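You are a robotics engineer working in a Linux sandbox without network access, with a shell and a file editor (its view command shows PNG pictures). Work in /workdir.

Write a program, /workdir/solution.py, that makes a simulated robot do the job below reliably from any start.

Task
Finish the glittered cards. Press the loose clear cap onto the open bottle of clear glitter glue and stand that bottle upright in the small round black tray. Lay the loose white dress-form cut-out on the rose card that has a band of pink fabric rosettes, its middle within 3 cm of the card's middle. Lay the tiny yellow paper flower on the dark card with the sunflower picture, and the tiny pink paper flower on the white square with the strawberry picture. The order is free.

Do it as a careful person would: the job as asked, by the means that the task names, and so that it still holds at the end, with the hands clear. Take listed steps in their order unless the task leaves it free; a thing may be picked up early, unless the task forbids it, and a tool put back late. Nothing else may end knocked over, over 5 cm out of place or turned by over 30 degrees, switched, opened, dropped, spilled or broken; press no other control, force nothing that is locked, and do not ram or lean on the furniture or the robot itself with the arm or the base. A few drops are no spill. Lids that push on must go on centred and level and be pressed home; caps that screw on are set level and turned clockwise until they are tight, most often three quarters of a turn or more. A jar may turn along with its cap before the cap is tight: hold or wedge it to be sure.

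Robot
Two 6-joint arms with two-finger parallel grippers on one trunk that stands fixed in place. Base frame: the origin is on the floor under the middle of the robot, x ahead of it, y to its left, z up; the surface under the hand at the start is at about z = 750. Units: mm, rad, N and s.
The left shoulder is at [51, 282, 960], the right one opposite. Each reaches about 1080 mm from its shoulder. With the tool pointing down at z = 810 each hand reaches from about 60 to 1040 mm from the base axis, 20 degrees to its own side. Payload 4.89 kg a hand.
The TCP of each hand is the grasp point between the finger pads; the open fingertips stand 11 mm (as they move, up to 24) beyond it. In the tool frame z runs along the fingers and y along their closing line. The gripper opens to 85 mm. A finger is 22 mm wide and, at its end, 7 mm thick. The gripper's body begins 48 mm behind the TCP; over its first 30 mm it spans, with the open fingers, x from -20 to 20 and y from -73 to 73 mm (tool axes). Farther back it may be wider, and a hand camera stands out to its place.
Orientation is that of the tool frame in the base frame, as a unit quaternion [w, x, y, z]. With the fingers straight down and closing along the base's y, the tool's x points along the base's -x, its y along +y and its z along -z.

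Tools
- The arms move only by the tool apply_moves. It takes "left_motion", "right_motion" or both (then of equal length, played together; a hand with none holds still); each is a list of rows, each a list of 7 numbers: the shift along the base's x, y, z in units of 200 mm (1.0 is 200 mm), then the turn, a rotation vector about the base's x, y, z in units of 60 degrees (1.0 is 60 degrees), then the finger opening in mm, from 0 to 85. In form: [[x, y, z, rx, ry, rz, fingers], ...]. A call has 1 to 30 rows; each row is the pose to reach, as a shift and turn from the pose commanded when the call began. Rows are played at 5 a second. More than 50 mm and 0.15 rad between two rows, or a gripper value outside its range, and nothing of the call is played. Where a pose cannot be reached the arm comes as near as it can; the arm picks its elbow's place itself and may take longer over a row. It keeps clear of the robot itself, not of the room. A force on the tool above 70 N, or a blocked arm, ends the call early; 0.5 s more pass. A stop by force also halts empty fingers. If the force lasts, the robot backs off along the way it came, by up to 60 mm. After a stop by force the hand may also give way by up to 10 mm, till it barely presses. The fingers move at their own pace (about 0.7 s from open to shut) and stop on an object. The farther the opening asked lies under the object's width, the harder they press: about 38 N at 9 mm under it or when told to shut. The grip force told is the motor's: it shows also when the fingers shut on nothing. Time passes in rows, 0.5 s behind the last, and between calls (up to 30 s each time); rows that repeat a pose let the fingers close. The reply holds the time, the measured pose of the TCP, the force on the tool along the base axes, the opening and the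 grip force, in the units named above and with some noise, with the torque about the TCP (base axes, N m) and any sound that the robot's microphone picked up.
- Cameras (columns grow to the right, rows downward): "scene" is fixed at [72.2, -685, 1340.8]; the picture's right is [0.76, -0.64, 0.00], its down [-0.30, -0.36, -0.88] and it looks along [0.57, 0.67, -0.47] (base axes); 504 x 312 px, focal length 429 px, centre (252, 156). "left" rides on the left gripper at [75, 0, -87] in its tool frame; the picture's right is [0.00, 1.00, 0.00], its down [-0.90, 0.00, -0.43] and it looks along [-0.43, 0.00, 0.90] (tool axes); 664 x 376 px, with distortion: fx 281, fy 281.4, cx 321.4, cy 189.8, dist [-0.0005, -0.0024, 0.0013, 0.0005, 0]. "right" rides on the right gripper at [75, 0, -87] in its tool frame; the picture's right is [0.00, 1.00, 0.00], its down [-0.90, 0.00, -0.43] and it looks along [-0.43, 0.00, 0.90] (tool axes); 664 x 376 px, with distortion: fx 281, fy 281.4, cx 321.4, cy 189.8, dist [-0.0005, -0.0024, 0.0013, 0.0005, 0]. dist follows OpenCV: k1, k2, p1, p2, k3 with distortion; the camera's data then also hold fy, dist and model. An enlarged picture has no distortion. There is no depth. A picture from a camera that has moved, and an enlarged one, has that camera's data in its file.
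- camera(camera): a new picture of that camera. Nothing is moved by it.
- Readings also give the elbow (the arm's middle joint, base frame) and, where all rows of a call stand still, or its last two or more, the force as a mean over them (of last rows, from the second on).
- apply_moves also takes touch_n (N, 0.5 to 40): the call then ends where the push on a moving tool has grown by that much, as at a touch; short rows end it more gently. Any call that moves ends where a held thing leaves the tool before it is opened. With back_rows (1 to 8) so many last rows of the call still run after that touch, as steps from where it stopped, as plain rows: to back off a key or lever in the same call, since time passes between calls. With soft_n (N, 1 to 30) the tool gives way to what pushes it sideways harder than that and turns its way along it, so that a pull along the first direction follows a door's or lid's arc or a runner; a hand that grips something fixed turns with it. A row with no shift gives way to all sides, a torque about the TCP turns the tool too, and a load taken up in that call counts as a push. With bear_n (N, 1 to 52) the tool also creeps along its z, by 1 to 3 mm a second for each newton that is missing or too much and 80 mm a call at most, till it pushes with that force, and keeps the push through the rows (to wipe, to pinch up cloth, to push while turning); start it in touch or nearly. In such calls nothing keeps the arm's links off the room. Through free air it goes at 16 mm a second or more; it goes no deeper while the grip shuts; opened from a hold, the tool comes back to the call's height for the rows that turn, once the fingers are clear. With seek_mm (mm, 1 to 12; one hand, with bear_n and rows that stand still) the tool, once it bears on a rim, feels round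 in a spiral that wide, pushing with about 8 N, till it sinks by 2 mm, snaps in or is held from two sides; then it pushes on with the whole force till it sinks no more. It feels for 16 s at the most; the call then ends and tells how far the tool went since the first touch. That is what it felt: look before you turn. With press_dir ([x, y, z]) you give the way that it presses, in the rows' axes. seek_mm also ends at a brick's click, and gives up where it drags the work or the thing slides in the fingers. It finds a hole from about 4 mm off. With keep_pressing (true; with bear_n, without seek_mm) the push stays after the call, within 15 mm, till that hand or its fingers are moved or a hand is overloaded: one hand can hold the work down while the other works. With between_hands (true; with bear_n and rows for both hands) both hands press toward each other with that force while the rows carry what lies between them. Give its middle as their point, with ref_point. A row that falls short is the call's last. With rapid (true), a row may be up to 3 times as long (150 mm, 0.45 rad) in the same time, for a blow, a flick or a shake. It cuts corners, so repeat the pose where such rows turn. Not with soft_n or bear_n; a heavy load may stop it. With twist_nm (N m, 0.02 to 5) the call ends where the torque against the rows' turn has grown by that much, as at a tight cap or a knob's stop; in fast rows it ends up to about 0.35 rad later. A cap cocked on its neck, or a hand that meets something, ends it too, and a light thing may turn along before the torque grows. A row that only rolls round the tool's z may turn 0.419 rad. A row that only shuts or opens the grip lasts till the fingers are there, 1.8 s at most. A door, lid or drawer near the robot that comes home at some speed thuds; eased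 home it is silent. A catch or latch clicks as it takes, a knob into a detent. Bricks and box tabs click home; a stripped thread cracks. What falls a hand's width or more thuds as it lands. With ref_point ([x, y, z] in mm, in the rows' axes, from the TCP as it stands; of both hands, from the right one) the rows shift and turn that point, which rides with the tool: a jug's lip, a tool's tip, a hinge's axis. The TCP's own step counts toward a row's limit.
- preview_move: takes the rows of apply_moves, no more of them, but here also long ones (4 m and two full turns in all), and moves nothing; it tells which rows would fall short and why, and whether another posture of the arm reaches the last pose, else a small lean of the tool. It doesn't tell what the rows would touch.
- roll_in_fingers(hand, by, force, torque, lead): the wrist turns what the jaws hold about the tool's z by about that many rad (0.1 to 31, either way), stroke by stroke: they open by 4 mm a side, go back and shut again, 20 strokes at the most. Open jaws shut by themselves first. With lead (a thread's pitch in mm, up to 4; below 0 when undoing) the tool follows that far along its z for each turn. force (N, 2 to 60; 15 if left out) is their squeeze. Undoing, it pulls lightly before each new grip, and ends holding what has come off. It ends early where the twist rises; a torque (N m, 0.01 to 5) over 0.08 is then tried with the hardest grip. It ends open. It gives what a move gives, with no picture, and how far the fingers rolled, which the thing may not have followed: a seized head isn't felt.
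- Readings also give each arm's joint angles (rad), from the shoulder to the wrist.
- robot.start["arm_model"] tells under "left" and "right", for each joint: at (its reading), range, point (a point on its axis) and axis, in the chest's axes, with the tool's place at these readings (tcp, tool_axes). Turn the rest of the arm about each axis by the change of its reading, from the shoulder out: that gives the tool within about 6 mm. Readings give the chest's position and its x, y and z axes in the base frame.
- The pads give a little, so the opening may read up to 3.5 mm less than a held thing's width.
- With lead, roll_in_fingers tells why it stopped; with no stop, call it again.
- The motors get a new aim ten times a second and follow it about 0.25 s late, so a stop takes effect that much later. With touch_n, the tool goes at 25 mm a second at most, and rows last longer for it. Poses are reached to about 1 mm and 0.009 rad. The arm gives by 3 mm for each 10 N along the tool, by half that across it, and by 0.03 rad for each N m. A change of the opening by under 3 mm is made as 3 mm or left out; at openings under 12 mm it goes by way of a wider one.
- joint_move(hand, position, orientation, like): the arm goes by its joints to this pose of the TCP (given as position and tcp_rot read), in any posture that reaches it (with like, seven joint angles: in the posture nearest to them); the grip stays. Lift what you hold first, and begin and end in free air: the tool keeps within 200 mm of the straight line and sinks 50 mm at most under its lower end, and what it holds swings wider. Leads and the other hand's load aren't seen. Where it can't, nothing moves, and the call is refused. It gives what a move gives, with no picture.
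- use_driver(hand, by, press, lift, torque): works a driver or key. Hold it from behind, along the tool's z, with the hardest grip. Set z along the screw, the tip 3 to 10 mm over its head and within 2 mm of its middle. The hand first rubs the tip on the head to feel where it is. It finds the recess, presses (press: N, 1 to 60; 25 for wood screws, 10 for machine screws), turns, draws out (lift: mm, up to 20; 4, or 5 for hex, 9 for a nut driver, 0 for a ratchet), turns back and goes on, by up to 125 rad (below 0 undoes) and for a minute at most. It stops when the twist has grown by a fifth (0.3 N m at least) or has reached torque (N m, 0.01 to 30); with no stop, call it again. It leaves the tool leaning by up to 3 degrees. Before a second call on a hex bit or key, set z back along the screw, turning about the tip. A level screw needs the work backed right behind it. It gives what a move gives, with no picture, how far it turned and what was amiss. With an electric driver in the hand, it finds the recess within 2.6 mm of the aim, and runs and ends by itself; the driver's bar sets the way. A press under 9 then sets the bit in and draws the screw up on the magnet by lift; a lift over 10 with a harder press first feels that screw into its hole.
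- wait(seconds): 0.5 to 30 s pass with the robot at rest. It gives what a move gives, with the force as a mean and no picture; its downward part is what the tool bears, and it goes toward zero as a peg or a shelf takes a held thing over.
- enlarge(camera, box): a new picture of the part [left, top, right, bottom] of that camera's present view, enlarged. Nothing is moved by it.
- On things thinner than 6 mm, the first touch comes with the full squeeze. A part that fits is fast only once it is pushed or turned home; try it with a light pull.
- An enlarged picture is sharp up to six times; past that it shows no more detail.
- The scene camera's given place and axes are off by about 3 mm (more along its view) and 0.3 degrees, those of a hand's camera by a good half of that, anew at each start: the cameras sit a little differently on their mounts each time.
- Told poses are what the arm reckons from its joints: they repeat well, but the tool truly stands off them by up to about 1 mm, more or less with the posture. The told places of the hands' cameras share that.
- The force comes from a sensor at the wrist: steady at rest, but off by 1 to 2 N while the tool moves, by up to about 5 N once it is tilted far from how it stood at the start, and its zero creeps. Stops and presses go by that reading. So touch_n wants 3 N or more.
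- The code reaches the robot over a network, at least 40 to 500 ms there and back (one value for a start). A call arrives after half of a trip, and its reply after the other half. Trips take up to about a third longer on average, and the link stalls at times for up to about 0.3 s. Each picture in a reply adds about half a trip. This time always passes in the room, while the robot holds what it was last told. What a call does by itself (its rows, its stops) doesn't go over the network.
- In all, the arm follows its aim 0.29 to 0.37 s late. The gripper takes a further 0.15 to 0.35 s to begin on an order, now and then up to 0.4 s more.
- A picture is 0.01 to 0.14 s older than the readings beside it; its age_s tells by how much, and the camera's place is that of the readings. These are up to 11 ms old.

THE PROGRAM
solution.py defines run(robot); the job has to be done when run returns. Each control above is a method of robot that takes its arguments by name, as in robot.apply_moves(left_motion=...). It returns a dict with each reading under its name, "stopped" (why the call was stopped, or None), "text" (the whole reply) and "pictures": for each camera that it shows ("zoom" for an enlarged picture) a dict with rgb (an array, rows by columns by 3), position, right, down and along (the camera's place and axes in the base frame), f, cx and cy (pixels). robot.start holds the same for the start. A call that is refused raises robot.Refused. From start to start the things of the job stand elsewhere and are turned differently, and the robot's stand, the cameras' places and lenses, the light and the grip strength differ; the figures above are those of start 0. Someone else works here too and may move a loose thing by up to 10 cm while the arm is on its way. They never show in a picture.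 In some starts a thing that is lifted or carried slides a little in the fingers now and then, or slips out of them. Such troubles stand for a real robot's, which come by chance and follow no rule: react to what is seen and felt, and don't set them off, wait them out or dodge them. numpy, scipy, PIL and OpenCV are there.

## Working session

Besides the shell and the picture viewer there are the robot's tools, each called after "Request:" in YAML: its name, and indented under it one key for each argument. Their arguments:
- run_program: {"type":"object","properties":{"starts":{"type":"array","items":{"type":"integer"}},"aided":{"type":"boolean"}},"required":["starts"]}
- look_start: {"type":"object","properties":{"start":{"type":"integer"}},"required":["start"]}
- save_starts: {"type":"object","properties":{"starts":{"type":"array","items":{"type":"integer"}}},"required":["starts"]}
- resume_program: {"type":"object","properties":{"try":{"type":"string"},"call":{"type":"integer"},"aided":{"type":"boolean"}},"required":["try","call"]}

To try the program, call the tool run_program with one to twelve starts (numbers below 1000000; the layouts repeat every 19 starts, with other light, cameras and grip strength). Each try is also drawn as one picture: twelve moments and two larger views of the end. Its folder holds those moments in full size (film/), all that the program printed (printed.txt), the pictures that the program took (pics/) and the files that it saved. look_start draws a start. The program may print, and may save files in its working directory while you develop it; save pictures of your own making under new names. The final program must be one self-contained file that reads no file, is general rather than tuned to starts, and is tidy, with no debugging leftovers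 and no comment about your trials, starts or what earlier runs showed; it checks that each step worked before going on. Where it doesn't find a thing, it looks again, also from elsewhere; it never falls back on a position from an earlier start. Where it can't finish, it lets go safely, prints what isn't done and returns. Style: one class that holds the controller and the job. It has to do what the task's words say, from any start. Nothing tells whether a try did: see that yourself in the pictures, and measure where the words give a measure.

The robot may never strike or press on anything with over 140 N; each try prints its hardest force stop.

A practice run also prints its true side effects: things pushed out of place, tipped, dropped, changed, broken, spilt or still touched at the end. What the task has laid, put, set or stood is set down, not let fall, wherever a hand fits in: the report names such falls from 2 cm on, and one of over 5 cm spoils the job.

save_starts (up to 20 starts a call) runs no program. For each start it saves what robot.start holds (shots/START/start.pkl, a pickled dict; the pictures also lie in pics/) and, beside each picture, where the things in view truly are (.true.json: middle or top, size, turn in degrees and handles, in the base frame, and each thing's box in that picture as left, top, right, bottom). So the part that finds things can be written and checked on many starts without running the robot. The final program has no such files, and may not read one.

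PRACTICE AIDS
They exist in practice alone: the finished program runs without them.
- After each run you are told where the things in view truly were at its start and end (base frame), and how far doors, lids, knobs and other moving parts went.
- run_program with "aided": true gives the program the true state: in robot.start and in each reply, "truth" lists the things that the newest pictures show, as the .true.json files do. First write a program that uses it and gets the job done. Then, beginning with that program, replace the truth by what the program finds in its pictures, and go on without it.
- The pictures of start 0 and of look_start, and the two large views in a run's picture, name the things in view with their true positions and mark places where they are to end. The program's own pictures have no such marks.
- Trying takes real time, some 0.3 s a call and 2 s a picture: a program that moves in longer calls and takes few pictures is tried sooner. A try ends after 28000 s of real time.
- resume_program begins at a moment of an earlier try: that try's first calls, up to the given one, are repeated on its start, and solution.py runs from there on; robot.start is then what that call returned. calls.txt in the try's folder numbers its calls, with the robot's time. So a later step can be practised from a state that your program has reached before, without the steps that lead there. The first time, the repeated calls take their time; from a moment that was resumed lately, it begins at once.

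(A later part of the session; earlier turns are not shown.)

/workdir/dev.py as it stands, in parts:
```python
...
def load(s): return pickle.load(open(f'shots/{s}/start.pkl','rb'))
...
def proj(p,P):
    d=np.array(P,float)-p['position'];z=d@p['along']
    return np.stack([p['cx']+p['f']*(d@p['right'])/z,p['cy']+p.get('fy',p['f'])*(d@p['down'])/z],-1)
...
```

Request:
run_program:
  starts: [1,3,5,9,10,13,16,17]
  aided: true

```text
start 1: the program ran to its end; ended at 41 s after 47 calls; force stops 0; side effects: none; picture: runs/006_start1/film.png
truly, at the start (base frame, mm): glitter glue bottle middle [356.0, -245.0, 791.0], turned -5.0 degrees; paint tray top [784.0, 267.0, 757.0], turned -90.0 degrees; chipboard dress form middle [438.0, 180.0, 752.0], turned -90.0 degrees; paper flower middle [480.0, 80.0, 753.0], turned -90.0 degrees; sunflower card middle [658.0, 1.0, 751.0], turned -92.0 degrees; paper flower middle [380.0, 80.0, 753.0], turned -90.0 degrees; strawberry card topper middle [776.0, -84.0, 750.0], turned -100.0 degrees; chiffon rosette middle [508.0, -231.0, 755.0]; blush rosette middle [722.0, 340.0, 786.0]; chiffon rosette middle [516.0, -170.0, 755.0]; left trim rosette middle [661.0, 149.0, 760.0]; paper pad middle [564.0, 346.0, 752.0], turned -110.0 degrees; powder jar lid middle [728.0, 330.0, 776.0], turned -90.0 degrees; chipboard tag middle [710.0, 276.0, 756.0], turned -90.0 degrees; card kit pack middle [612.0, 371.0, 756.0], turned -110.0 degrees; chipboard ring middle [725.0, 263.0, 756.0], turned -90.0 degrees
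truly, at the end (base frame, mm): glitter glue bottle middle [356.0, -245.0, 791.0], turned -5.0 degrees; paint tray top [784.0, 267.0, 757.0], turned -90.0 degrees; chipboard dress form middle [438.0, 180.0, 752.0], turned -90.0 degrees; rose card middle [726.0, 128.0, 758.0], turned -74.0 degrees; paper flower middle [480.0, 80.0, 753.0], turned -90.0 degrees; sunflower card middle [658.0, 1.0, 751.0], turned -92.0 degrees; paper flower middle [380.0, 80.0, 753.0], turned -90.0 degrees; strawberry card topper middle [776.0, -84.0, 750.0], turned -100.0 degrees; paint tray middle [784.0, 267.0, 761.0], turned -90.0 degrees; control key middle [843.0, 224.0, 770.0], slid to -0.0 (shut 0.0, open 3.0); glitter pot lid middle [787.0, 338.0, 771.0], turned -90.0 degrees; powder jar lid middle [728.0, 330.0, 776.0], turned -90.0 degrees; blush rosette middle [722.0, 340.0, 786.0]; chipboard ring middle [725.0, 263.0, 756.0], turned -90.0 degrees; silver glitter pot middle [787.0, 338.0, 761.0], turned -90.0 degrees; fn key middle [843.0, 199.0, 770.0], slid to -0.0 (shut 0.0, open 3.0)
truly, parts that move: punch lever turns from 0 (shut) to 20 (open) degrees: -0 at the start, -0 to -0 on the way, -0 at the end; punch ram slides from 0 (shut) to 16 (open) mm: -0 at the start, -0 to -0 on the way, -0 at the end; front flap turns from 0 (shut) to 175 (open) degrees: -0 at the start, -0 to -0 on the way, -0 at the end; opt key slides from 0 (shut) to 3 (open) mm: -0 at the start, -0 to -0 on the way, -0 at the end; menu key slides from 0 (shut) to 3 (open) mm: -0 at the start, -0 to -0 on the way, -0 at the end; altgr key slides from 0 (shut) to 3 (open) mm: -0 at the start, -0 to -0 on the way, -0 at the end; down arrow key slides from 0 (shut) to 3 (open) mm: -0 at the start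, -0 to -0 on the way, -0 at the end; left arrow key slides from 0 (shut) to 3 (open) mm: -0 at the start, -0 to -0 on the way, -0 at the end
move [ 330 -260 1020] right [329.6, -259.6, 1020.0] F [1.1, 1.1, -0.3] gap 85.1 0.1 1.6 []
move [ 330  200 1020] left [330.1, 200.3, 1019.7] F [0.3, 0.0, -0.6] gap 85.1 0.0 3.6 []
move [ 560 -260 1020] right [559.6, -260.2, 1020.3] F [-0.3, 0.9, -1.4] gap 85.1 0.2 6.7 []
move [ 560  200 1020] left [560.0, 199.6, 1019.7] F [0.3, -0.5, 0.0] gap 85.1 0.0 8.6 []
move [400 450 950] left [399.7, 450.3, 950.2] F [-0.1, 0.0, -0.1] gap 85.1 0.0 11.9 []
move [ 500 -260  875] right [499.2, -260.1, 875.1] F [0.7, 1.2, 1.0] gap 85.1 0.2 13.5 []
move [ 400. -100.  875.] right [400.4, -99.8, 874.9] F [0.5, 0.7, -0.6] gap 85.1 0.1 15.2 []
move [ 356. -245.  875.] right [356.4, -244.8, 874.6] F [0.6, 1.3, 0.3] gap 85.1 0.0 17.1 []
move [380.  80. 875.] right [379.1, 79.9, 875.3] F [0.9, 0.2, -0.3] gap 85.1 0.1 19.9 []
move [480.  80. 875.] right [480.8, 80.2, 875.9] F [1.0, 0.4, -0.6] gap 85.1 0.1 21.6 []
move [658.   1. 875.] right [658.3, -0.2, 874.1] F [-0.2, 0.7, -0.5] gap 85.1 0.0 23.8 []
move [776. -84. 875.] right [775.5, -83.6, 875.4] F [0.5, 1.0, 0.1] gap 85.1 0.0 25.7 []
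move [ 500 -400  875] right [500.9, -399.3, 874.4] F [1.0, 0.3, -0.3] gap 85.1 0.1 29.6 []
move [ 400 -450  950] right [399.3, -450.9, 950.5] F [1.2, 1.1, 0.0] gap 85.1 0.0 32.0 []
move [438. 180. 875.] left [437.4, 179.8, 875.1] F [0.1, 0.6, -0.1] gap 85.1 0.1 34.1 []
move [725. 128. 875.] left [725.3, 128.3, 875.9] F [-0.2, -0.1, -0.4] gap 85.1 0.0 37.5 []
move [784. 267. 875.] left [784.6, 265.6, 874.9] F [0.0, -0.1, -0.4] gap 85.1 0.1 40.3 []

start 3: the program ran to its end; ended at 41 s after 47 calls; force stops 0; side effects: none; picture: runs/006_start3/film.png
truly, at the start (base frame, mm): glitter glue bottle middle [467.0, -186.0, 791.0], turned -174.0 degrees; paint tray top [784.0, 167.0, 757.0], turned -90.0 degrees; chipboard dress form middle [438.0, 80.0, 752.0], turned -90.0 degrees; rose card middle [725.0, 28.0, 758.0], turned -74.0 degrees; paper flower middle [480.0, -20.0, 753.0], turned -90.0 degrees; sunflower card middle [658.0, -99.0, 751.0], turned -92.0 degrees; paper flower middle [380.0, -20.0, 753.0], turned -90.0 degrees; strawberry card topper middle [776.0, -184.0, 750.0], turned -100.0 degrees; glitter glue cap middle [800.0, -385.0, 826.0], turned -102.0 degrees; old card front middle [605.0, -415.0, 750.0], turned -94.0 degrees; glitter glue cap middle [788.0, -325.0, 826.0], turned -102.0 degrees; paper pad middle [564.0, 246.0, 752.0], turned -110.0 degrees; chiffon rosette middle [508.0, -331.0, 755.0]; coloured pencil middle [678.0, -321.0, 753.0], turned -168.0 degrees; card kit pack middle [612.0, 271.0, 756.0], turned -110.0 degrees; blush rosette middle [722.0, 240.0, 786.0]
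truly, at the end (base frame, mm): glitter glue bottle middle [467.0, -186.0, 791.0], turned -174.0 degrees; paint tray top [784.0, 167.0, 757.0], turned -90.0 degrees; chipboard dress form middle [438.0, 80.0, 752.0], turned -90.0 degrees; rose card middle [725.0, 28.0, 758.0], turned -74.0 degrees; paper flower middle [480.0, -20.0, 753.0], turned -90.0 degrees; sunflower card middle [658.0, -99.0, 751.0], turned -92.0 degrees; paper flower middle [380.0, -20.0, 753.0], turned -90.0 degrees; strawberry card topper middle [776.0, -184.0, 750.0], turned -100.0 degrees; paint tray middle [784.0, 167.0, 761.0], turned -90.0 degrees; glitter pot lid middle [787.0, 238.0, 771.0], turned -90.0 degrees; control key middle [843.0, 124.0, 770.0], slid to -0.0 (shut 0.0, open 3.0); powder jar lid middle [728.0, 230.0, 776.0], turned -90.0 degrees; blush rosette middle [722.0, 240.0, 786.0]; chipboard ring middle [725.0, 163.0, 756.0], turned -90.0 degrees; silver glitter pot middle [787.0, 238.0, 761.0], turned -90.0 degrees; fn key middle [843.0, 99.0, 770.0], slid to -0.0 (shut 0.0, open 3.0)
truly, parts that move: punch lever turns from 0 (shut) to 20 (open) degrees: -0 at the start, -0 to -0 on the way, -0 at the end; punch ram slides from 0 (shut) to 16 (open) mm: -0 at the start, -0 to -0 on the way, -0 at the end; front flap turns from 0 (shut) to 175 (open) degrees: -0 at the start, -0 to -0 on the way, -0 at the end; opt key slides from 0 (shut) to 3 (open) mm: -0 at the start, -0 to -0 on the way, -0 at the end; menu key slides from 0 (shut) to 3 (open) mm: -0 at the start, -0 to -0 on the way, -0 at the end; altgr key slides from 0 (shut) to 3 (open) mm: -0 at the start, -0 to -0 on the way, -0 at the end; down arrow key slides from 0 (shut) to 3 (open) mm: -0 at the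 start, -0 to -0 on the way, -0 at the end; left arrow key slides from 0 (shut) to 3 (open) mm: -0 at the start, -0 to -0 on the way, -0 at the end
move [ 330 -260 1020] right [329.9, -260.3, 1019.4] F [0.1, 0.0, 0.2] gap 85.2 0.0 2.2 []
move [ 330  200 1020] left [330.6, 199.9, 1019.6] F [-0.1, -0.5, 0.2] gap 85.2 0.2 4.2 []
move [ 560 -260 1020] right [559.5, -259.9, 1020.5] F [0.1, 1.2, -0.5] gap 85.2 0.0 8.2 []
move [ 560  200 1020] left [559.7, 199.9, 1020.2] F [-0.4, -0.6, 0.5] gap 85.2 0.0 10.2 []
move [400 450 950] left [400.0, 450.1, 950.1] F [-0.1, -0.2, -0.4] gap 85.2 0.1 14.2 []
move [ 500 -260  875] right [500.2, -259.7, 875.4] F [0.4, 0.4, 0.0] gap 85.2 0.0 15.8 []
move [ 400. -200.  875.] right [399.9, -200.3, 874.7] F [0.4, 0.0, -0.5] gap 85.2 0.0 17.2 []
move [ 467. -186.  875.] right [466.9, -185.6, 875.0] F [-0.5, -0.3, 0.6] gap 85.2 0.1 19.1 []
move [380. -20. 875.] right [380.1, -20.0, 875.1] F [0.1, -0.4, 0.3] gap 85.2 0.1 21.5 []
move [480. -20. 875.] right [480.6, -20.7, 874.8] F [0.4, 0.5, -0.1] gap 85.2 0.0 23.5 []
move [658. -99. 875.] right [658.4, -98.9, 875.3] F [-0.1, 0.2, 0.1] gap 85.2 0.0 26.0 []
move [ 776. -184.  875.] right [775.5, -183.7, 875.3] F [-0.3, 0.7, 0.2] gap 85.2 0.1 28.2 []
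move [ 500 -400  875] right [499.3, -399.7, 874.5] F [0.3, 0.3, 0.1] gap 85.2 0.0 31.3 []
move [ 400 -450  950] right [400.0, -450.1, 949.6] F [0.2, 0.7, -0.5] gap 85.2 0.0 32.7 []
move [438.  80. 875.] left [437.2, 79.8, 875.2] F [0.1, 0.0, 0.1] gap 85.2 0.0 35.4 []
move [725.  28. 875.] left [725.5, 28.6, 874.6] F [-0.5, -0.9, -0.2] gap 85.2 0.0 38.4 []
move [784. 167. 875.] left [784.7, 167.1, 875.4] F [-0.3, -0.4, -0.4] gap 85.2 0.0 40.6 []

start 5: the program ran to its end; ended at 39 s after 47 calls; force stops 0; side effects: none; picture: runs/006_start5/film.png
truly, at the start (base frame, mm): glitter glue bottle middle [414.0, -372.0, 791.0], turned 169.0 degrees; paint tray top [834.0, 67.0, 757.0], turned -90.0 degrees; chipboard dress form middle [488.0, -20.0, 752.0], turned -90.0 degrees; paper flower middle [530.0, -120.0, 753.0], turned -90.0 degrees; sunflower card middle [708.0, -199.0, 751.0], turned -92.0 degrees; paper flower middle [430.0, -120.0, 753.0], turned -90.0 degrees; strawberry card topper middle [826.0, -284.0, 750.0], turned -100.0 degrees; chiffon rosette middle [558.0, -431.0, 755.0]; chiffon rosette middle [567.0, -370.0, 755.0]; glitter glue cap middle [450.0, -300.0, 760.0], turned -90.0 degrees; old card front middle [655.0, -515.0, 750.0], turned -94.0 degrees; paper pad middle [614.0, 146.0, 752.0], turned -109.0 degrees; card kit pack middle [662.0, 171.0, 756.0], turned -109.0 degrees; left trim rosette middle [711.0, -51.0, 760.0]; blush rosette middle [772.0, 140.0, 786.0]; cream rosette middle [736.0, 173.0, 767.0]
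truly, at the end (base frame, mm): glitter glue bottle middle [414.0, -372.0, 791.0], turned 169.0 degrees; paint tray top [834.0, 67.0, 757.0], turned -90.0 degrees; chipboard dress form middle [488.0, -20.0, 752.0], turned -90.0 degrees; rose card middle [775.0, -72.0, 758.0], turned -74.0 degrees; paper flower middle [530.0, -120.0, 753.0], turned -90.0 degrees; sunflower card middle [708.0, -199.0, 751.0], turned -92.0 degrees; paper flower middle [430.0, -120.0, 753.0], turned -90.0 degrees; strawberry card topper middle [826.0, -284.0, 750.0], turned -100.0 degrees; paint tray middle [834.0, 67.0, 761.0], turned -90.0 degrees; glitter pot lid middle [837.0, 139.0, 771.0], turned -90.0 degrees; control key middle [893.0, 24.0, 770.0], slid to -0.0 (shut 0.0, open 3.0); powder jar lid middle [778.0, 130.0, 776.0], turned -90.0 degrees; blush rosette middle [772.0, 140.0, 786.0]; chipboard ring middle [775.0, 63.0, 756.0], turned -90.0 degrees; silver glitter pot middle [837.0, 139.0, 761.0], turned -90.0 degrees; fn key middle [893.0, -1.0, 770.0], slid to -0.0 (shut 0.0, open 3.0)
truly, parts that move: punch lever turns from 0 (shut) to 20 (open) degrees: -0 at the start, -0 to -0 on the way, -0 at the end; punch ram slides from 0 (shut) to 16 (open) mm: -0 at the start, -0 to -0 on the way, -0 at the end; front flap turns from 0 (shut) to 175 (open) degrees: -0 at the start, -0 to -0 on the way, -0 at the end; opt key slides from 0 (shut) to 3 (open) mm: -0 at the start, -0 to -0 on the way, -0 at the end; menu key slides from 0 (shut) to 3 (open) mm: -0 at the start, -0 to -0 on the way, -0 at the end; altgr key slides from 0 (shut) to 3 (open) mm: -0 at the start, -0 to -0 on the way, -0 at the end; down arrow key slides from 0 (shut) to 3 (open) mm: -0 at the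 start, -0 to -0 on the way, -0 at the end; left arrow key slides from 0 (shut) to 3 (open) mm: -0 at the start, -0 to -0 on the way, -0 at the end
move [ 330 -260 1020] right [328.8, -260.3, 1019.5] F [-0.1, -1.0, 0.4] gap 85.1 0.0 1.9 []
move [ 330  200 1020] left [329.8, 200.2, 1019.4] F [0.3, 0.0, 0.2] gap 85.1 0.1 4.1 []
move [ 560 -260 1020] right [561.0, -259.8, 1020.0] F [0.2, 0.4, 1.0] gap 85.1 0.0 7.6 []
move [ 560  200 1020] left [559.5, 200.4, 1020.5] F [-0.2, 0.2, 0.7] gap 85.1 0.1 9.6 []
move [400 450 950] left [400.0, 449.3, 949.9] F [0.6, 0.3, 0.4] gap 85.1 0.0 13.0 []
move [ 500 -260  875] right [500.1, -259.8, 875.6] F [-0.7, -0.5, 0.5] gap 85.1 0.0 14.6 []
move [ 450. -300.  875.] right [449.6, -300.1, 874.2] F [-0.1, -0.7, -0.1] gap 85.1 0.0 16.0 []
move [ 414. -372.  875.] right [413.9, -371.4, 875.4] F [0.1, 0.0, 0.3] gap 85.1 0.1 17.6 []
move [ 430. -120.  875.] right [429.8, -120.1, 875.1] F [-1.1, -0.9, -0.2] gap 85.1 0.1 20.1 []
move [ 530. -120.  875.] right [531.1, -120.9, 875.1] F [-0.8, -1.3, 0.6] gap 85.1 0.1 21.9 []
move [ 708. -199.  875.] right [706.7, -198.1, 875.1] F [0.0, 0.1, 0.9] gap 85.1 0.1 24.1 []
move [ 826. -284.  875.] right [826.4, -284.5, 874.9] F [-0.3, -0.5, 0.6] gap 85.1 0.0 26.1 []
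move [ 500 -400  875] right [500.0, -399.8, 874.4] F [-0.1, -0.1, 0.4] gap 85.1 0.2 28.9 []
move [ 400 -450  950] right [399.5, -450.1, 950.2] F [-1.0, 0.0, -0.1] gap 85.1 0.1 30.4 []
move [488. -20. 875.] left [487.5, -19.5, 874.9] F [-0.3, 0.6, 0.8] gap 85.1 0.0 33.6 []
move [775. -72. 875.] left [775.9, -72.4, 875.8] F [-0.4, 0.6, 0.1] gap 85.1 0.1 36.2 []
move [834.  67. 875.] left [833.6, 67.0, 875.0] F [-0.4, 0.0, 0.5] gap 85.1 0.0 38.2 []

start 9: the program ran to its end; ended at 35 s after 47 calls; force stops 0; side effects: none; picture: runs/006_start9/film.png
truly, at the start (base frame, mm): glitter glue bottle middle [459.0, 133.0, 791.0], turned -54.0 degrees; paint tray top [834.0, 267.0, 757.0], turned -90.0 degrees; chipboard dress form middle [488.0, 180.0, 752.0], turned -90.0 degrees; rose card middle [776.0, 128.0, 758.0], turned -74.0 degrees; paper flower middle [530.0, 80.0, 753.0], turned -90.0 degrees; sunflower card middle [708.0, 1.0, 751.0], turned -92.0 degrees; paper flower middle [430.0, 80.0, 753.0], turned -90.0 degrees; strawberry card topper middle [826.0, -84.0, 750.0], turned -100.0 degrees; chiffon rosette middle [566.0, -170.0, 755.0]; chiffon rosette middle [558.0, -231.0, 755.0]; glitter glue cap middle [450.0, -100.0, 760.0], turned -90.0 degrees; old card front middle [655.0, -315.0, 750.0], turned -94.0 degrees; coloured pencil middle [728.0, -221.0, 753.0], turned -168.0 degrees; punch lever middle [668.0, 525.0, 806.0], turned to -0.0 degrees (shut 0.0, open 20.0); blush rosette middle [772.0, 340.0, 786.0]; card kit pack middle [662.0, 371.0, 756.0], turned -110.0 degrees
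truly, at the end (base frame, mm): glitter glue bottle middle [459.0, 133.0, 791.0], turned -54.0 degrees; paint tray top [834.0, 267.0, 757.0], turned -90.0 degrees; chipboard dress form middle [488.0, 180.0, 752.0], turned -90.0 degrees; rose card middle [776.0, 128.0, 758.0], turned -74.0 degrees; paper flower middle [530.0, 80.0, 753.0], turned -90.0 degrees; sunflower card middle [708.0, 1.0, 751.0], turned -92.0 degrees; paper flower middle [430.0, 80.0, 753.0], turned -90.0 degrees; strawberry card topper middle [826.0, -84.0, 750.0], turned -100.0 degrees; paint tray middle [834.0, 267.0, 761.0], turned -90.0 degrees; glitter pot lid middle [837.0, 338.0, 771.0], turned -90.0 degrees; control key middle [893.0, 224.0, 770.0], slid to -0.0 (shut 0.0, open 3.0); powder jar lid middle [778.0, 330.0, 776.0], turned -90.0 degrees; blush rosette middle [772.0, 340.0, 786.0]; chipboard ring middle [775.0, 262.0, 756.0], turned -90.0 degrees; silver glitter pot middle [837.0, 338.0, 761.0], turned -90.0 degrees; fn key middle [893.0, 199.0, 770.0], slid to -0.0 (shut 0.0, open 3.0)
truly, parts that move: punch lever turns from 0 (shut) to 20 (open) degrees: -0 at the start, -0 to -0 on the way, -0 at the end; punch ram slides from 0 (shut) to 16 (open) mm: -0 at the start, -0 to -0 on the way, -0 at the end; front flap turns from 0 (shut) to 175 (open) degrees: -0 at the start, -0 to -0 on the way, -0 at the end; opt key slides from 0 (shut) to 3 (open) mm: -0 at the start, -0 to -0 on the way, -0 at the end; menu key slides from 0 (shut) to 3 (open) mm: -0 at the start, -0 to -0 on the way, -0 at the end; altgr key slides from 0 (shut) to 3 (open) mm: -0 at the start, -0 to -0 on the way, -0 at the end; down arrow key slides from 0 (shut) to 3 (open) mm: -0 at the start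, -0 to -0 on the way, -0 at the end; left arrow key slides from 0 (shut) to 3 (open) mm: -0 at the start, -0 to -0 on the way, -0 at the end
move [ 330 -260 1020] right [330.1, -260.0, 1019.7] F [0.1, 0.2, 0.1] gap 85.2 0.1 2.0 []
move [ 330  200 1020] left [329.9, 200.0, 1018.9] F [-0.4, 1.3, 0.4] gap 85.2 0.2 4.5 []
move [ 560 -260 1020] right [559.8, -260.1, 1020.9] F [-0.5, -0.6, -0.7] gap 85.2 0.1 6.9 []
move [ 560  200 1020] left [560.3, 200.3, 1020.0] F [0.0, 0.8, 0.6] gap 85.2 0.1 8.9 []
move [400 450 950] left [398.9, 449.8, 950.4] F [0.5, 0.2, 0.7] gap 85.2 0.1 11.8 []
move [ 500 -260  875] right [500.3, -259.9, 874.5] F [0.4, 0.4, 0.1] gap 85.2 0.0 13.2 []
move [ 450. -100.  875.] right [449.4, -99.6, 874.9] F [0.2, -0.1, -0.5] gap 85.2 0.1 14.9 []
move [459. 133. 875.] right [458.9, 133.1, 874.6] F [0.4, -0.2, 0.0] gap 85.2 0.1 17.0 []
move [430.  80. 875.] right [430.8, 80.0, 875.4] F [0.2, 0.3, 0.2] gap 85.2 0.0 18.3 []
move [530.  80. 875.] right [529.9, 80.0, 875.6] F [-0.5, -0.2, -0.4] gap 85.2 0.0 19.7 []
move [708.   1. 875.] right [707.7, -0.3, 874.2] F [0.4, 0.1, -0.3] gap 85.2 0.0 21.6 []
move [826. -84. 875.] right [825.7, -82.5, 875.2] F [-0.3, 0.4, -0.4] gap 85.2 0.1 23.3 []
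move [ 500 -400  875] right [500.9, -400.8, 874.9] F [0.0, 0.1, -0.2] gap 85.2 0.1 27.2 []
move [ 400 -450  950] right [399.8, -449.7, 949.7] F [0.1, -0.3, -0.6] gap 85.2 0.1 28.6 []
move [488. 180. 875.] left [487.9, 179.7, 874.9] F [0.1, 0.7, 0.3] gap 85.2 0.0 30.7 []
move [775. 128. 875.] left [775.5, 128.6, 876.2] F [0.1, 0.7, -0.2] gap 85.2 0.0 33.0 []
move [834. 267. 875.] left [833.6, 267.1, 874.1] F [-0.3, 1.0, 0.8] gap 85.2 0.1 34.7 []

start 10: the program ran to its end; ended at 40 s after 47 calls; force stops 0; side effects: none; picture: runs/006_start10/film.png
truly, at the start (base frame, mm): glitter glue bottle middle [543.0, -112.0, 791.0], turned -145.0 degrees; paint tray top [884.0, 67.0, 757.0], turned -90.0 degrees; chipboard dress form middle [538.0, -20.0, 752.0], turned -90.0 degrees; paper flower middle [580.0, -120.0, 753.0], turned -90.0 degrees; sunflower card middle [758.0, -199.0, 751.0], turned -92.0 degrees; paper flower middle [480.0, -120.0, 753.0], turned -90.0 degrees; strawberry card topper middle [876.0, -284.0, 750.0], turned -100.0 degrees; glitter glue cap middle [500.0, -300.0, 760.0], turned -90.0 degrees; chiffon rosette middle [617.0, -370.0, 755.0]; chiffon rosette middle [608.0, -431.0, 755.0]; paper pad middle [664.0, 146.0, 752.0], turned -109.0 degrees; card kit pack middle [712.0, 171.0, 756.0], turned -109.0 degrees; old card front middle [705.0, -515.0, 750.0], turned -94.0 degrees; cream rosette middle [786.0, 173.0, 767.0]; punch lever middle [718.0, 325.0, 806.0], turned to -0.0 degrees (shut 0.0, open 20.0); blush rosette middle [822.0, 140.0, 786.0]
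truly, at the end (base frame, mm): glitter glue bottle middle [543.0, -112.0, 791.0], turned -145.0 degrees; paint tray top [884.0, 67.0, 757.0], turned -90.0 degrees; chipboard dress form middle [538.0, -20.0, 752.0], turned -90.0 degrees; rose card middle [825.0, -72.0, 758.0], turned -74.0 degrees; paper flower middle [580.0, -120.0, 753.0], turned -90.0 degrees; sunflower card middle [758.0, -199.0, 751.0], turned -92.0 degrees; paper flower middle [480.0, -120.0, 753.0], turned -90.0 degrees; strawberry card topper middle [876.0, -284.0, 750.0], turned -100.0 degrees; paint tray middle [884.0, 67.0, 761.0], turned -90.0 degrees; glitter pot lid middle [887.0, 139.0, 771.0], turned -90.0 degrees; control key middle [943.0, 24.0, 770.0], slid to -0.0 (shut 0.0, open 3.0); powder jar lid middle [828.0, 130.0, 776.0], turned -90.0 degrees; blush rosette middle [822.0, 140.0, 786.0]; chipboard ring middle [825.0, 63.0, 756.0], turned -90.0 degrees; silver glitter pot middle [887.0, 139.0, 761.0], turned -90.0 degrees; fn key middle [943.0, -1.0, 770.0], slid to -0.0 (shut 0.0, open 3.0)
truly, parts that move: punch lever turns from 0 (shut) to 20 (open) degrees: -0 at the start, -0 to -0 on the way, -0 at the end; punch ram slides from 0 (shut) to 16 (open) mm: -0 at the start, -0 to -0 on the way, -0 at the end; front flap turns from 0 (shut) to 175 (open) degrees: -0 at the start, -0 to -0 on the way, -0 at the end; opt key slides from 0 (shut) to 3 (open) mm: -0 at the start, -0 to -0 on the way, -0 at the end; menu key slides from 0 (shut) to 3 (open) mm: -0 at the start, -0 to -0 on the way, -0 at the end; altgr key slides from 0 (shut) to 3 (open) mm: -0 at the start, -0 to -0 on the way, -0 at the end; down arrow key slides from 0 (shut) to 3 (open) mm: -0 at the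 start, -0 to -0 on the way, -0 at the end; left arrow key slides from 0 (shut) to 3 (open) mm: -0 at the start, -0 to -0 on the way, -0 at the end
move [ 330 -260 1020] right [329.2, -260.1, 1019.6] F [0.3, -0.5, 0.1] gap 85.0 0.1 2.0 []
move [ 330  200 1020] left [329.7, 200.2, 1019.7] F [0.0, 0.0, -0.5] gap 85.0 0.1 4.0 []
move [ 560 -260 1020] right [560.3, -259.7, 1020.0] F [-0.5, -0.5, 0.4] gap 85.0 0.1 7.2 []
move [ 560  200 1020] left [560.2, 200.2, 1020.5] F [0.0, 0.2, -0.7] gap 85.0 0.1 9.2 []
move [400 450 950] left [399.8, 449.9, 949.2] F [0.1, 0.9, -0.1] gap 85.0 0.0 12.7 []
move [ 500 -260  875] right [500.6, -259.9, 875.1] F [0.7, 0.5, 0.8] gap 85.0 0.1 14.3 []
move [ 500. -300.  875.] right [499.5, -299.7, 874.8] F [-0.3, 0.1, -0.4] gap 85.0 0.1 15.6 []
move [ 543. -112.  875.] right [542.6, -112.5, 874.8] F [-0.7, 0.4, 0.2] gap 85.0 0.1 17.8 []
move [ 480. -120.  875.] right [479.7, -120.1, 875.2] F [-0.2, 0.3, -0.6] gap 85.0 0.1 19.4 []
move [ 580. -120.  875.] right [580.4, -119.7, 874.7] F [-1.2, 0.2, -0.2] gap 85.0 0.1 21.6 []
move [ 758. -199.  875.] right [758.4, -199.8, 874.9] F [-0.2, 0.1, -0.2] gap 85.0 0.1 23.8 []
move [ 876. -284.  875.] right [875.6, -283.5, 875.2] F [-0.4, -0.4, 0.3] gap 85.0 0.1 25.8 []
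move [ 500 -400  875] right [499.9, -399.8, 874.9] F [-0.3, 0.3, 1.2] gap 85.0 0.0 29.2 []
move [ 400 -450  950] right [400.1, -449.5, 949.5] F [0.9, 0.3, -0.8] gap 85.0 0.0 30.6 []
move [538. -20. 875.] left [537.3, -20.2, 875.0] F [-0.2, 0.4, -0.6] gap 85.0 0.0 33.9 []
move [825. -72. 875.] left [825.0, -71.5, 874.8] F [-0.9, 0.3, -0.5] gap 85.0 0.1 36.6 []
move [884.  67. 875.] left [884.3, 66.5, 875.1] F [-0.2, 0.5, -0.7] gap 85.0 0.1 39.6 []

start 13: the program ran to its end; ended at 57 s after 47 calls; force stops 0; side effects: none; picture: runs/006_start13/film.png
truly, at the start (base frame, mm): glitter glue bottle middle [569.0, -202.0, 791.0], turned 66.0 degrees; paint tray top [884.0, 167.0, 757.0], turned -90.0 degrees; chipboard dress form middle [538.0, 80.0, 752.0], turned -90.0 degrees; rose card middle [825.0, 28.0, 758.0], turned -74.0 degrees; paper flower middle [580.0, -20.0, 753.0], turned -90.0 degrees; sunflower card middle [758.0, -99.0, 751.0], turned -92.0 degrees; paper flower middle [480.0, -20.0, 753.0], turned -90.0 degrees; strawberry card topper middle [876.0, -184.0, 750.0], turned -100.0 degrees; chiffon rosette middle [608.0, -331.0, 755.0]; chiffon rosette middle [616.0, -270.0, 755.0]; old card front middle [705.0, -415.0, 750.0], turned -94.0 degrees; paper pad middle [664.0, 246.0, 752.0], turned -110.0 degrees; coloured pencil middle [778.0, -321.0, 753.0], turned -168.0 degrees; glitter glue cap middle [888.0, -325.0, 826.0], turned -102.0 degrees; glitter glue cap middle [500.0, -200.0, 760.0], turned -90.0 degrees; card kit pack middle [712.0, 271.0, 756.0], turned -110.0 degrees
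truly, at the end (base frame, mm): glitter glue bottle middle [569.0, -202.0, 791.0], turned 66.0 degrees; paint tray top [884.0, 167.0, 757.0], turned -90.0 degrees; chipboard dress form middle [538.0, 80.0, 752.0], turned -90.0 degrees; rose card middle [825.0, 28.0, 758.0], turned -74.0 degrees; paper flower middle [580.0, -20.0, 753.0], turned -90.0 degrees; sunflower card middle [758.0, -99.0, 751.0], turned -92.0 degrees; strawberry card topper middle [876.0, -184.0, 750.0], turned -100.0 degrees; paint tray middle [884.0, 167.0, 761.0], turned -90.0 degrees; control key middle [943.0, 124.0, 770.0], slid to -0.0 (shut 0.0, open 3.0); glitter pot lid middle [887.0, 238.0, 771.0], turned -90.0 degrees; powder jar lid middle [828.0, 230.0, 776.0], turned -90.0 degrees; blush rosette middle [822.0, 240.0, 786.0]; chipboard ring middle [825.0, 162.0, 756.0], turned -90.0 degrees; silver glitter pot middle [887.0, 238.0, 761.0], turned -90.0 degrees; fn key middle [943.0, 99.0, 770.0], slid to -0.0 (shut 0.0, open 3.0); shift key middle [963.0, 115.0, 770.0], slid to -0.0 (shut 0.0, open 3.0)
truly, parts that move: punch lever turns from 0 (shut) to 20 (open) degrees: -0 at the start, -0 to -0 on the way, -0 at the end; punch ram slides from 0 (shut) to 16 (open) mm: -0 at the start, -0 to -0 on the way, -0 at the end; front flap turns from 0 (shut) to 175 (open) degrees: -0 at the start, -0 to -0 on the way, -0 at the end; opt key slides from 0 (shut) to 3 (open) mm: -0 at the start, -0 to -0 on the way, -0 at the end; menu key slides from 0 (shut) to 3 (open) mm: -0 at the start, -0 to -0 on the way, -0 at the end; altgr key slides from 0 (shut) to 3 (open) mm: -0 at the start, -0 to -0 on the way, -0 at the end; right ctrl key slides from 0 (shut) to 3 (open) mm: -0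 at the start, -0 to -0 on the way, -0 at the end; down arrow key slides from 0 (shut) to 3 (open) mm: -0 at the start, -0 to -0 on the way, -0 at the end
move [ 330 -260 1020] right [330.3, -260.1, 1019.7] F [0.2, -0.6, 0.4] gap 85.2 0.0 3.1 []
move [ 330  200 1020] left [330.4, 200.5, 1019.6] F [-0.5, -0.8, -0.4] gap 85.2 0.0 5.2 []
move [ 560 -260 1020] right [558.7, -259.8, 1019.4] F [-0.7, 0.1, 0.4] gap 85.2 0.2 11.6 []
move [ 560  200 1020] left [559.4, 199.9, 1020.4] F [-1.1, -1.0, -0.7] gap 85.2 0.1 13.8 []
move [400 450 950] left [400.0, 449.6, 949.6] F [-0.6, -0.6, -0.4] gap 85.2 0.0 19.7 []
move [ 500 -260  875] right [500.1, -260.1, 875.0] F [-0.2, 0.2, 0.6] gap 85.2 0.1 21.4 []
move [ 500. -200.  875.] right [500.3, -200.2, 874.7] F [-0.7, -0.1, 0.6] gap 85.2 0.0 23.1 []
move [ 569. -202.  875.] right [568.8, -201.6, 875.0] F [-0.5, -0.3, 0.1] gap 85.2 0.0 25.6 []
move [480. -20. 875.] right [480.8, -20.9, 875.8] F [0.3, -0.4, 0.3] gap 85.2 0.1 29.6 []
move [580. -20. 875.] right [580.3, -19.9, 874.8] F [0.4, 0.0, 0.7] gap 85.2 0.0 32.4 []
move [758. -99. 875.] right [757.1, -98.4, 875.2] F [0.0, -0.4, 0.5] gap 85.2 0.1 36.4 []
move [ 876. -184.  875.] right [875.8, -184.0, 875.0] F [0.0, 0.2, 0.9] gap 85.2 0.1 39.3 []
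move [ 500 -400  875] right [500.8, -400.4, 874.4] F [-0.1, 0.3, 0.5] gap 85.2 0.1 44.3 []
move [ 400 -450  950] right [399.9, -449.8, 950.3] F [-0.1, -0.2, 0.9] gap 85.2 0.0 46.2 []
move [538.  80. 875.] left [538.3, 80.2, 874.9] F [-0.4, -0.5, -0.5] gap 85.2 0.1 49.1 []
move [825.  28. 875.] left [824.9, 28.3, 875.1] F [0.0, -1.3, -0.4] gap 85.2 0.1 52.6 []
move [884. 167. 875.] left [884.5, 167.3, 875.4] F [-0.4, -0.8, 0.0] gap 85.2 0.1 55.6 []

start 16: the program ran to its end; ended at 48 s after 47 calls; force stops 0; side effects: none; picture: runs/006_start16/film.png
truly, at the start (base frame, mm): glitter glue bottle middle [283.0, -249.0, 791.0], turned 39.0 degrees; paint tray top [784.0, 117.0, 757.0], turned -90.0 degrees; chipboard dress form middle [438.0, 30.0, 752.0], turned -90.0 degrees; rose card middle [725.0, -22.0, 758.0], turned -74.0 degrees; paper flower middle [480.0, -70.0, 753.0], turned -90.0 degrees; sunflower card middle [658.0, -149.0, 751.0], turned -92.0 degrees; paper flower middle [380.0, -70.0, 753.0], turned -90.0 degrees; strawberry card topper middle [776.0, -234.0, 750.0], turned -100.0 degrees; left trim rosette middle [661.0, -1.0, 760.0]; blush rosette middle [722.0, 190.0, 786.0]; chipboard tag middle [710.0, 127.0, 756.0], turned -90.0 degrees; powder jar lid middle [728.0, 180.0, 776.0], turned -90.0 degrees; chipboard ring middle [725.0, 113.0, 756.0], turned -90.0 degrees; middle trim rosette middle [671.0, -37.0, 761.0]; front flap middle [722.0, -16.0, 760.0], turned to -0.0 degrees (shut 0.0, open 175.0); embossing powder jar middle [728.0, 180.0, 766.0], turned -90.0 degrees
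truly, at the end (base frame, mm): glitter glue bottle middle [283.0, -249.0, 791.0], turned 39.0 degrees; paint tray top [784.0, 117.0, 757.0], turned -90.0 degrees; rose card middle [725.0, -22.0, 758.0], turned -74.0 degrees; paper flower middle [480.0, -70.0, 753.0], turned -90.0 degrees; sunflower card middle [658.0, -149.0, 751.0], turned -92.0 degrees; strawberry card topper middle [776.0, -234.0, 750.0], turned -100.0 degrees; paint tray middle [784.0, 117.0, 761.0], turned -90.0 degrees; glitter pot lid middle [787.0, 189.0, 771.0], turned -90.0 degrees; control key middle [843.0, 74.0, 770.0], slid to -0.0 (shut 0.0, open 3.0); powder jar lid middle [728.0, 180.0, 776.0], turned -90.0 degrees; blush rosette middle [722.0, 190.0, 786.0]; chipboard ring middle [725.0, 113.0, 756.0], turned -90.0 degrees; silver glitter pot middle [787.0, 189.0, 761.0], turned -90.0 degrees; fn key middle [843.0, 49.0, 770.0], slid to -0.0 (shut 0.0, open 3.0); shift key middle [863.0, 65.0, 770.0], slid to -0.0 (shut 0.0, open 3.0); embossing powder jar middle [728.0, 180.0, 766.0], turned -90.0 degrees
truly, parts that move: front flap turns from 0 (shut) to 175 (open) degrees: -0 at the start, -0 to -0 on the way, -0 at the end; punch lever turns from 0 (shut) to 20 (open) degrees: -0 at the start, -0 to -0 on the way, -0 at the end; punch ram slides from 0 (shut) to 16 (open) mm: -0 at the start, -0 to -0 on the way, -0 at the end; opt key slides from 0 (shut) to 3 (open) mm: -0 at the start, -0 to -0 on the way, -0 at the end; menu key slides from 0 (shut) to 3 (open) mm: -0 at the start, -0 to -0 on the way, -0 at the end; altgr key slides from 0 (shut) to 3 (open) mm: -0 at the start, -0 to -0 on the way, -0 at the end; down arrow key slides from 0 (shut) to 3 (open) mm: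 -0 at the start, -0 to -0 on the way, -0 at the end; left arrow key slides from 0 (shut) to 3 (open) mm: -0 at the start, -0 to -0 on the way, -0 at the end
move [ 330 -260 1020] right [329.6, -260.5, 1019.6] F [0.5, -0.1, 0.0] gap 85.2 0.0 2.5 []
move [ 330  200 1020] left [329.6, 200.2, 1019.4] F [-0.4, -0.9, -0.4] gap 85.2 0.1 5.0 []
move [ 560 -260 1020] right [559.7, -259.1, 1020.2] F [-0.5, -0.3, 0.6] gap 85.2 0.0 9.7 []
move [ 560  200 1020] left [559.8, 200.4, 1020.2] F [1.0, -1.3, -0.2] gap 85.2 0.0 11.8 []
move [400 450 950] left [399.9, 449.7, 949.9] F [-0.7, -0.4, 0.1] gap 85.2 0.0 16.7 []
move [ 500 -260  875] right [500.0, -260.1, 875.0] F [0.2, 0.5, 0.3] gap 85.2 0.0 18.5 []
move [ 400. -250.  875.] right [399.4, -250.0, 875.2] F [0.4, 0.3, 0.1] gap 85.2 0.0 20.0 []
move [ 283. -249.  875.] right [283.4, -249.1, 874.3] F [0.3, 0.8, 0.0] gap 85.2 0.1 22.4 []
move [380. -70. 875.] right [379.6, -69.5, 875.1] F [0.3, 0.3, 0.0] gap 85.2 0.1 25.2 []
move [480. -70. 875.] right [481.0, -70.3, 875.6] F [0.1, 0.5, -0.2] gap 85.2 0.0 27.6 []
move [ 658. -149.  875.] right [657.2, -150.1, 874.9] F [0.0, 0.1, 0.0] gap 85.2 0.1 30.4 []
move [ 776. -234.  875.] right [775.7, -232.6, 875.0] F [-0.3, 0.2, -0.2] gap 85.2 0.0 33.0 []
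move [ 500 -400  875] right [500.1, -400.6, 874.8] F [0.3, 0.8, 0.3] gap 85.2 0.1 36.4 []
move [ 400 -450  950] right [399.9, -449.5, 949.6] F [0.2, 0.5, -0.3] gap 85.2 0.0 38.0 []
move [438.  30. 875.] left [437.7, 30.5, 875.6] F [-0.1, -0.2, -0.2] gap 85.2 0.0 40.9 []
move [725. -22. 875.] left [725.0, -22.0, 874.3] F [-0.1, -0.7, 0.1] gap 85.2 0.0 44.1 []
move [784. 117. 875.] left [784.6, 117.0, 874.8] F [0.0, -0.5, -0.3] gap 85.2 0.0 46.7 []

start 17: the program ran to its end; ended at 33 s after 47 calls; force stops 0; side effects: none; picture: runs/006_start17/film.png
truly, at the start (base frame, mm): glitter glue bottle middle [330.0, -367.0, 791.0], turned -32.0 degrees; paint tray top [834.0, 67.0, 757.0], turned -90.0 degrees; chipboard dress form middle [488.0, -20.0, 752.0], turned -90.0 degrees; paper flower middle [530.0, -120.0, 753.0], turned -90.0 degrees; sunflower card middle [708.0, -199.0, 751.0], turned -92.0 degrees; paper flower middle [430.0, -120.0, 753.0], turned -90.0 degrees; strawberry card topper middle [826.0, -284.0, 750.0], turned -100.0 degrees; paper pad middle [614.0, 146.0, 752.0], turned -109.0 degrees; left trim rosette middle [711.0, -51.0, 760.0]; card kit pack middle [662.0, 171.0, 756.0], turned -109.0 degrees; middle trim rosette middle [721.0, -87.0, 761.0]; chiffon rosette middle [567.0, -370.0, 755.0]; glitter glue cap middle [450.0, -300.0, 760.0], turned -90.0 degrees; chiffon rosette middle [558.0, -431.0, 755.0]; chipboard tag middle [760.0, 77.0, 756.0], turned -90.0 degrees; blush rosette middle [772.0, 140.0, 786.0]
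truly, at the end (base frame, mm): glitter glue bottle middle [330.0, -367.0, 791.0], turned -32.0 degrees; paint tray top [834.0, 67.0, 757.0], turned -90.0 degrees; chipboard dress form middle [488.0, -20.0, 752.0], turned -90.0 degrees; rose card middle [775.0, -72.0, 758.0], turned -74.0 degrees; paper flower middle [530.0, -120.0, 753.0], turned -90.0 degrees; sunflower card middle [708.0, -199.0, 751.0], turned -92.0 degrees; paper flower middle [430.0, -120.0, 753.0], turned -90.0 degrees; strawberry card topper middle [826.0, -284.0, 750.0], turned -100.0 degrees; paint tray middle [834.0, 67.0, 761.0], turned -90.0 degrees; glitter pot lid middle [837.0, 139.0, 771.0], turned -90.0 degrees; control key middle [893.0, 24.0, 770.0], slid to -0.0 (shut 0.0, open 3.0); powder jar lid middle [778.0, 130.0, 776.0], turned -90.0 degrees; blush rosette middle [772.0, 140.0, 786.0]; chipboard ring middle [775.0, 63.0, 756.0], turned -90.0 degrees; silver glitter pot middle [837.0, 139.0, 761.0], turned -90.0 degrees; fn key middle [893.0, -1.0, 770.0], slid to -0.0 (shut 0.0, open 3.0)
truly, parts that move: punch lever turns from 0 (shut) to 20 (open) degrees: -0 at the start, -0 to -0 on the way, -0 at the end; punch ram slides from 0 (shut) to 16 (open) mm: -0 at the start, -0 to -0 on the way, -0 at the end; front flap turns from 0 (shut) to 175 (open) degrees: -0 at the start, -0 to -0 on the way, -0 at the end; opt key slides from 0 (shut) to 3 (open) mm: -0 at the start, -0 to -0 on the way, -0 at the end; menu key slides from 0 (shut) to 3 (open) mm: -0 at the start, -0 to -0 on the way, -0 at the end; altgr key slides from 0 (shut) to 3 (open) mm: -0 at the start, -0 to -0 on the way, -0 at the end; down arrow key slides from 0 (shut) to 3 (open) mm: -0 at the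 start, -0 to -0 on the way, -0 at the end; left arrow key slides from 0 (shut) to 3 (open) mm: -0 at the start, -0 to -0 on the way, -0 at the end
move [ 330 -260 1020] right [330.0, -259.8, 1019.4] F [0.1, 0.8, -0.3] gap 85.3 0.0 1.7 []
move [ 330  200 1020] left [329.7, 199.4, 1019.3] F [1.4, 0.0, -0.2] gap 85.3 0.0 3.7 []
move [ 560 -260 1020] right [560.1, -260.5, 1020.0] F [0.5, 1.1, 0.1] gap 85.3 0.0 6.1 []
move [ 560  200 1020] left [560.8, 199.8, 1021.2] F [0.4, -0.7, -0.1] gap 85.3 0.1 8.0 []
move [400 450 950] left [399.2, 449.6, 950.0] F [0.9, -0.5, 0.0] gap 85.3 0.1 10.5 []
move [ 500 -260  875] right [500.2, -260.0, 875.5] F [-0.4, -0.2, 0.9] gap 85.3 0.0 12.0 []
move [ 450. -300.  875.] right [450.3, -299.9, 874.3] F [0.3, 0.1, 0.0] gap 85.3 0.0 13.0 []
move [ 330. -367.  875.] right [329.4, -366.9, 875.2] F [-0.3, -0.1, 0.3] gap 85.3 0.0 14.7 []
move [ 430. -120.  875.] right [430.6, -119.7, 874.7] F [-0.6, 0.1, 0.6] gap 85.3 0.0 16.7 []
move [ 530. -120.  875.] right [529.8, -120.8, 874.9] F [-1.0, -0.3, 1.1] gap 85.3 0.1 18.1 []
move [ 708. -199.  875.] right [708.1, -198.3, 876.2] F [0.0, -0.5, 0.8] gap 85.3 0.1 20.0 []
move [ 826. -284.  875.] right [825.5, -284.6, 874.2] F [0.4, 0.3, 0.7] gap 85.3 0.1 21.6 []
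move [ 500 -400  875] right [500.4, -399.3, 875.1] F [-0.2, 0.4, 0.3] gap 85.3 0.0 24.2 []
move [ 400 -450  950] right [399.4, -450.3, 949.4] F [-0.1, 0.6, 0.2] gap 85.3 0.0 25.6 []
move [488. -20. 875.] left [487.6, -19.8, 873.9] F [0.3, 0.8, 0.1] gap 85.3 0.1 28.5 []
move [775. -72. 875.] left [775.5, -71.6, 875.5] F [-0.1, -0.1, -0.2] gap 85.3 0.0 30.9 []
move [834.  67. 875.] left [833.9, 66.9, 875.5] F [0.4, 0.0, 0.2] gap 85.3 0.1 32.5 []
```

```bash
cd /workdir; ls runs runs/*start17
```

```text
runs:
002_start0
003_start0
004_start0
005_start0
006_start1
006_start10
006_start13
006_start16
006_start17
006_start3
006_start5
006_start9

runs/006_start17:
calls.txt
data.pkl
film
film.png
pics
printed.txt
solution.py
```

```bash
cd /workdir && cat >> dev.py <<'E'
import glob
def data():
    out={}
    for f in sorted(glob.glob('runs/*/data.pkl')):
        out[f.split('/')[1]]=pickle.load(open(f,'rb'))
    return out
def ortho(p,c,half,z,res):
    g=np.arange(-half,half+res/2,res);Y,X=np.meshgrid(c[1]+g,c[0]+g)
    uv=proj(p,np.stack([X,Y,np.full_like(X,z)],-1)).astype(np.float32)
    return cv2.remap(p['rgb'],uv[...,0],uv[...,1],cv2.INTER_LINEAR)
def save(path,im): cv2.imwrite(path,np.ascontiguousarray(im[:,:,::-1]))
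E
python3 -c "
from dev import *
D=data()
rows=[]
for r,(P,log) in D.items():
    L={t:p for t,h,g,p in log}
    row=[]
    for k,half in [('cap',25),('bottle',70),('pink',25),('yellow',25),('dress',60),('rose',100),('sun',90),('straw',60),('tray',65)]:
        z={'cap':750,'bottle':750}.get(k,P[k][2])
        row.append(cv2.resize(ortho(L['hover:'+k],P[k],half,z,half/170),(180,180),interpolation=cv2.INTER_AREA))
    rows.append(np.hstack(row))
save('pics/a.png',np.vstack(rows))
P,log=D['006_start13']
W=[p['rgb'] for t,h,g,p in log if t in('near','far')]
save('pics/b.png',np.vstack([np.hstack(W[:2]),np.hstack(W[2:])]))
"
```

```text
(no output)
```

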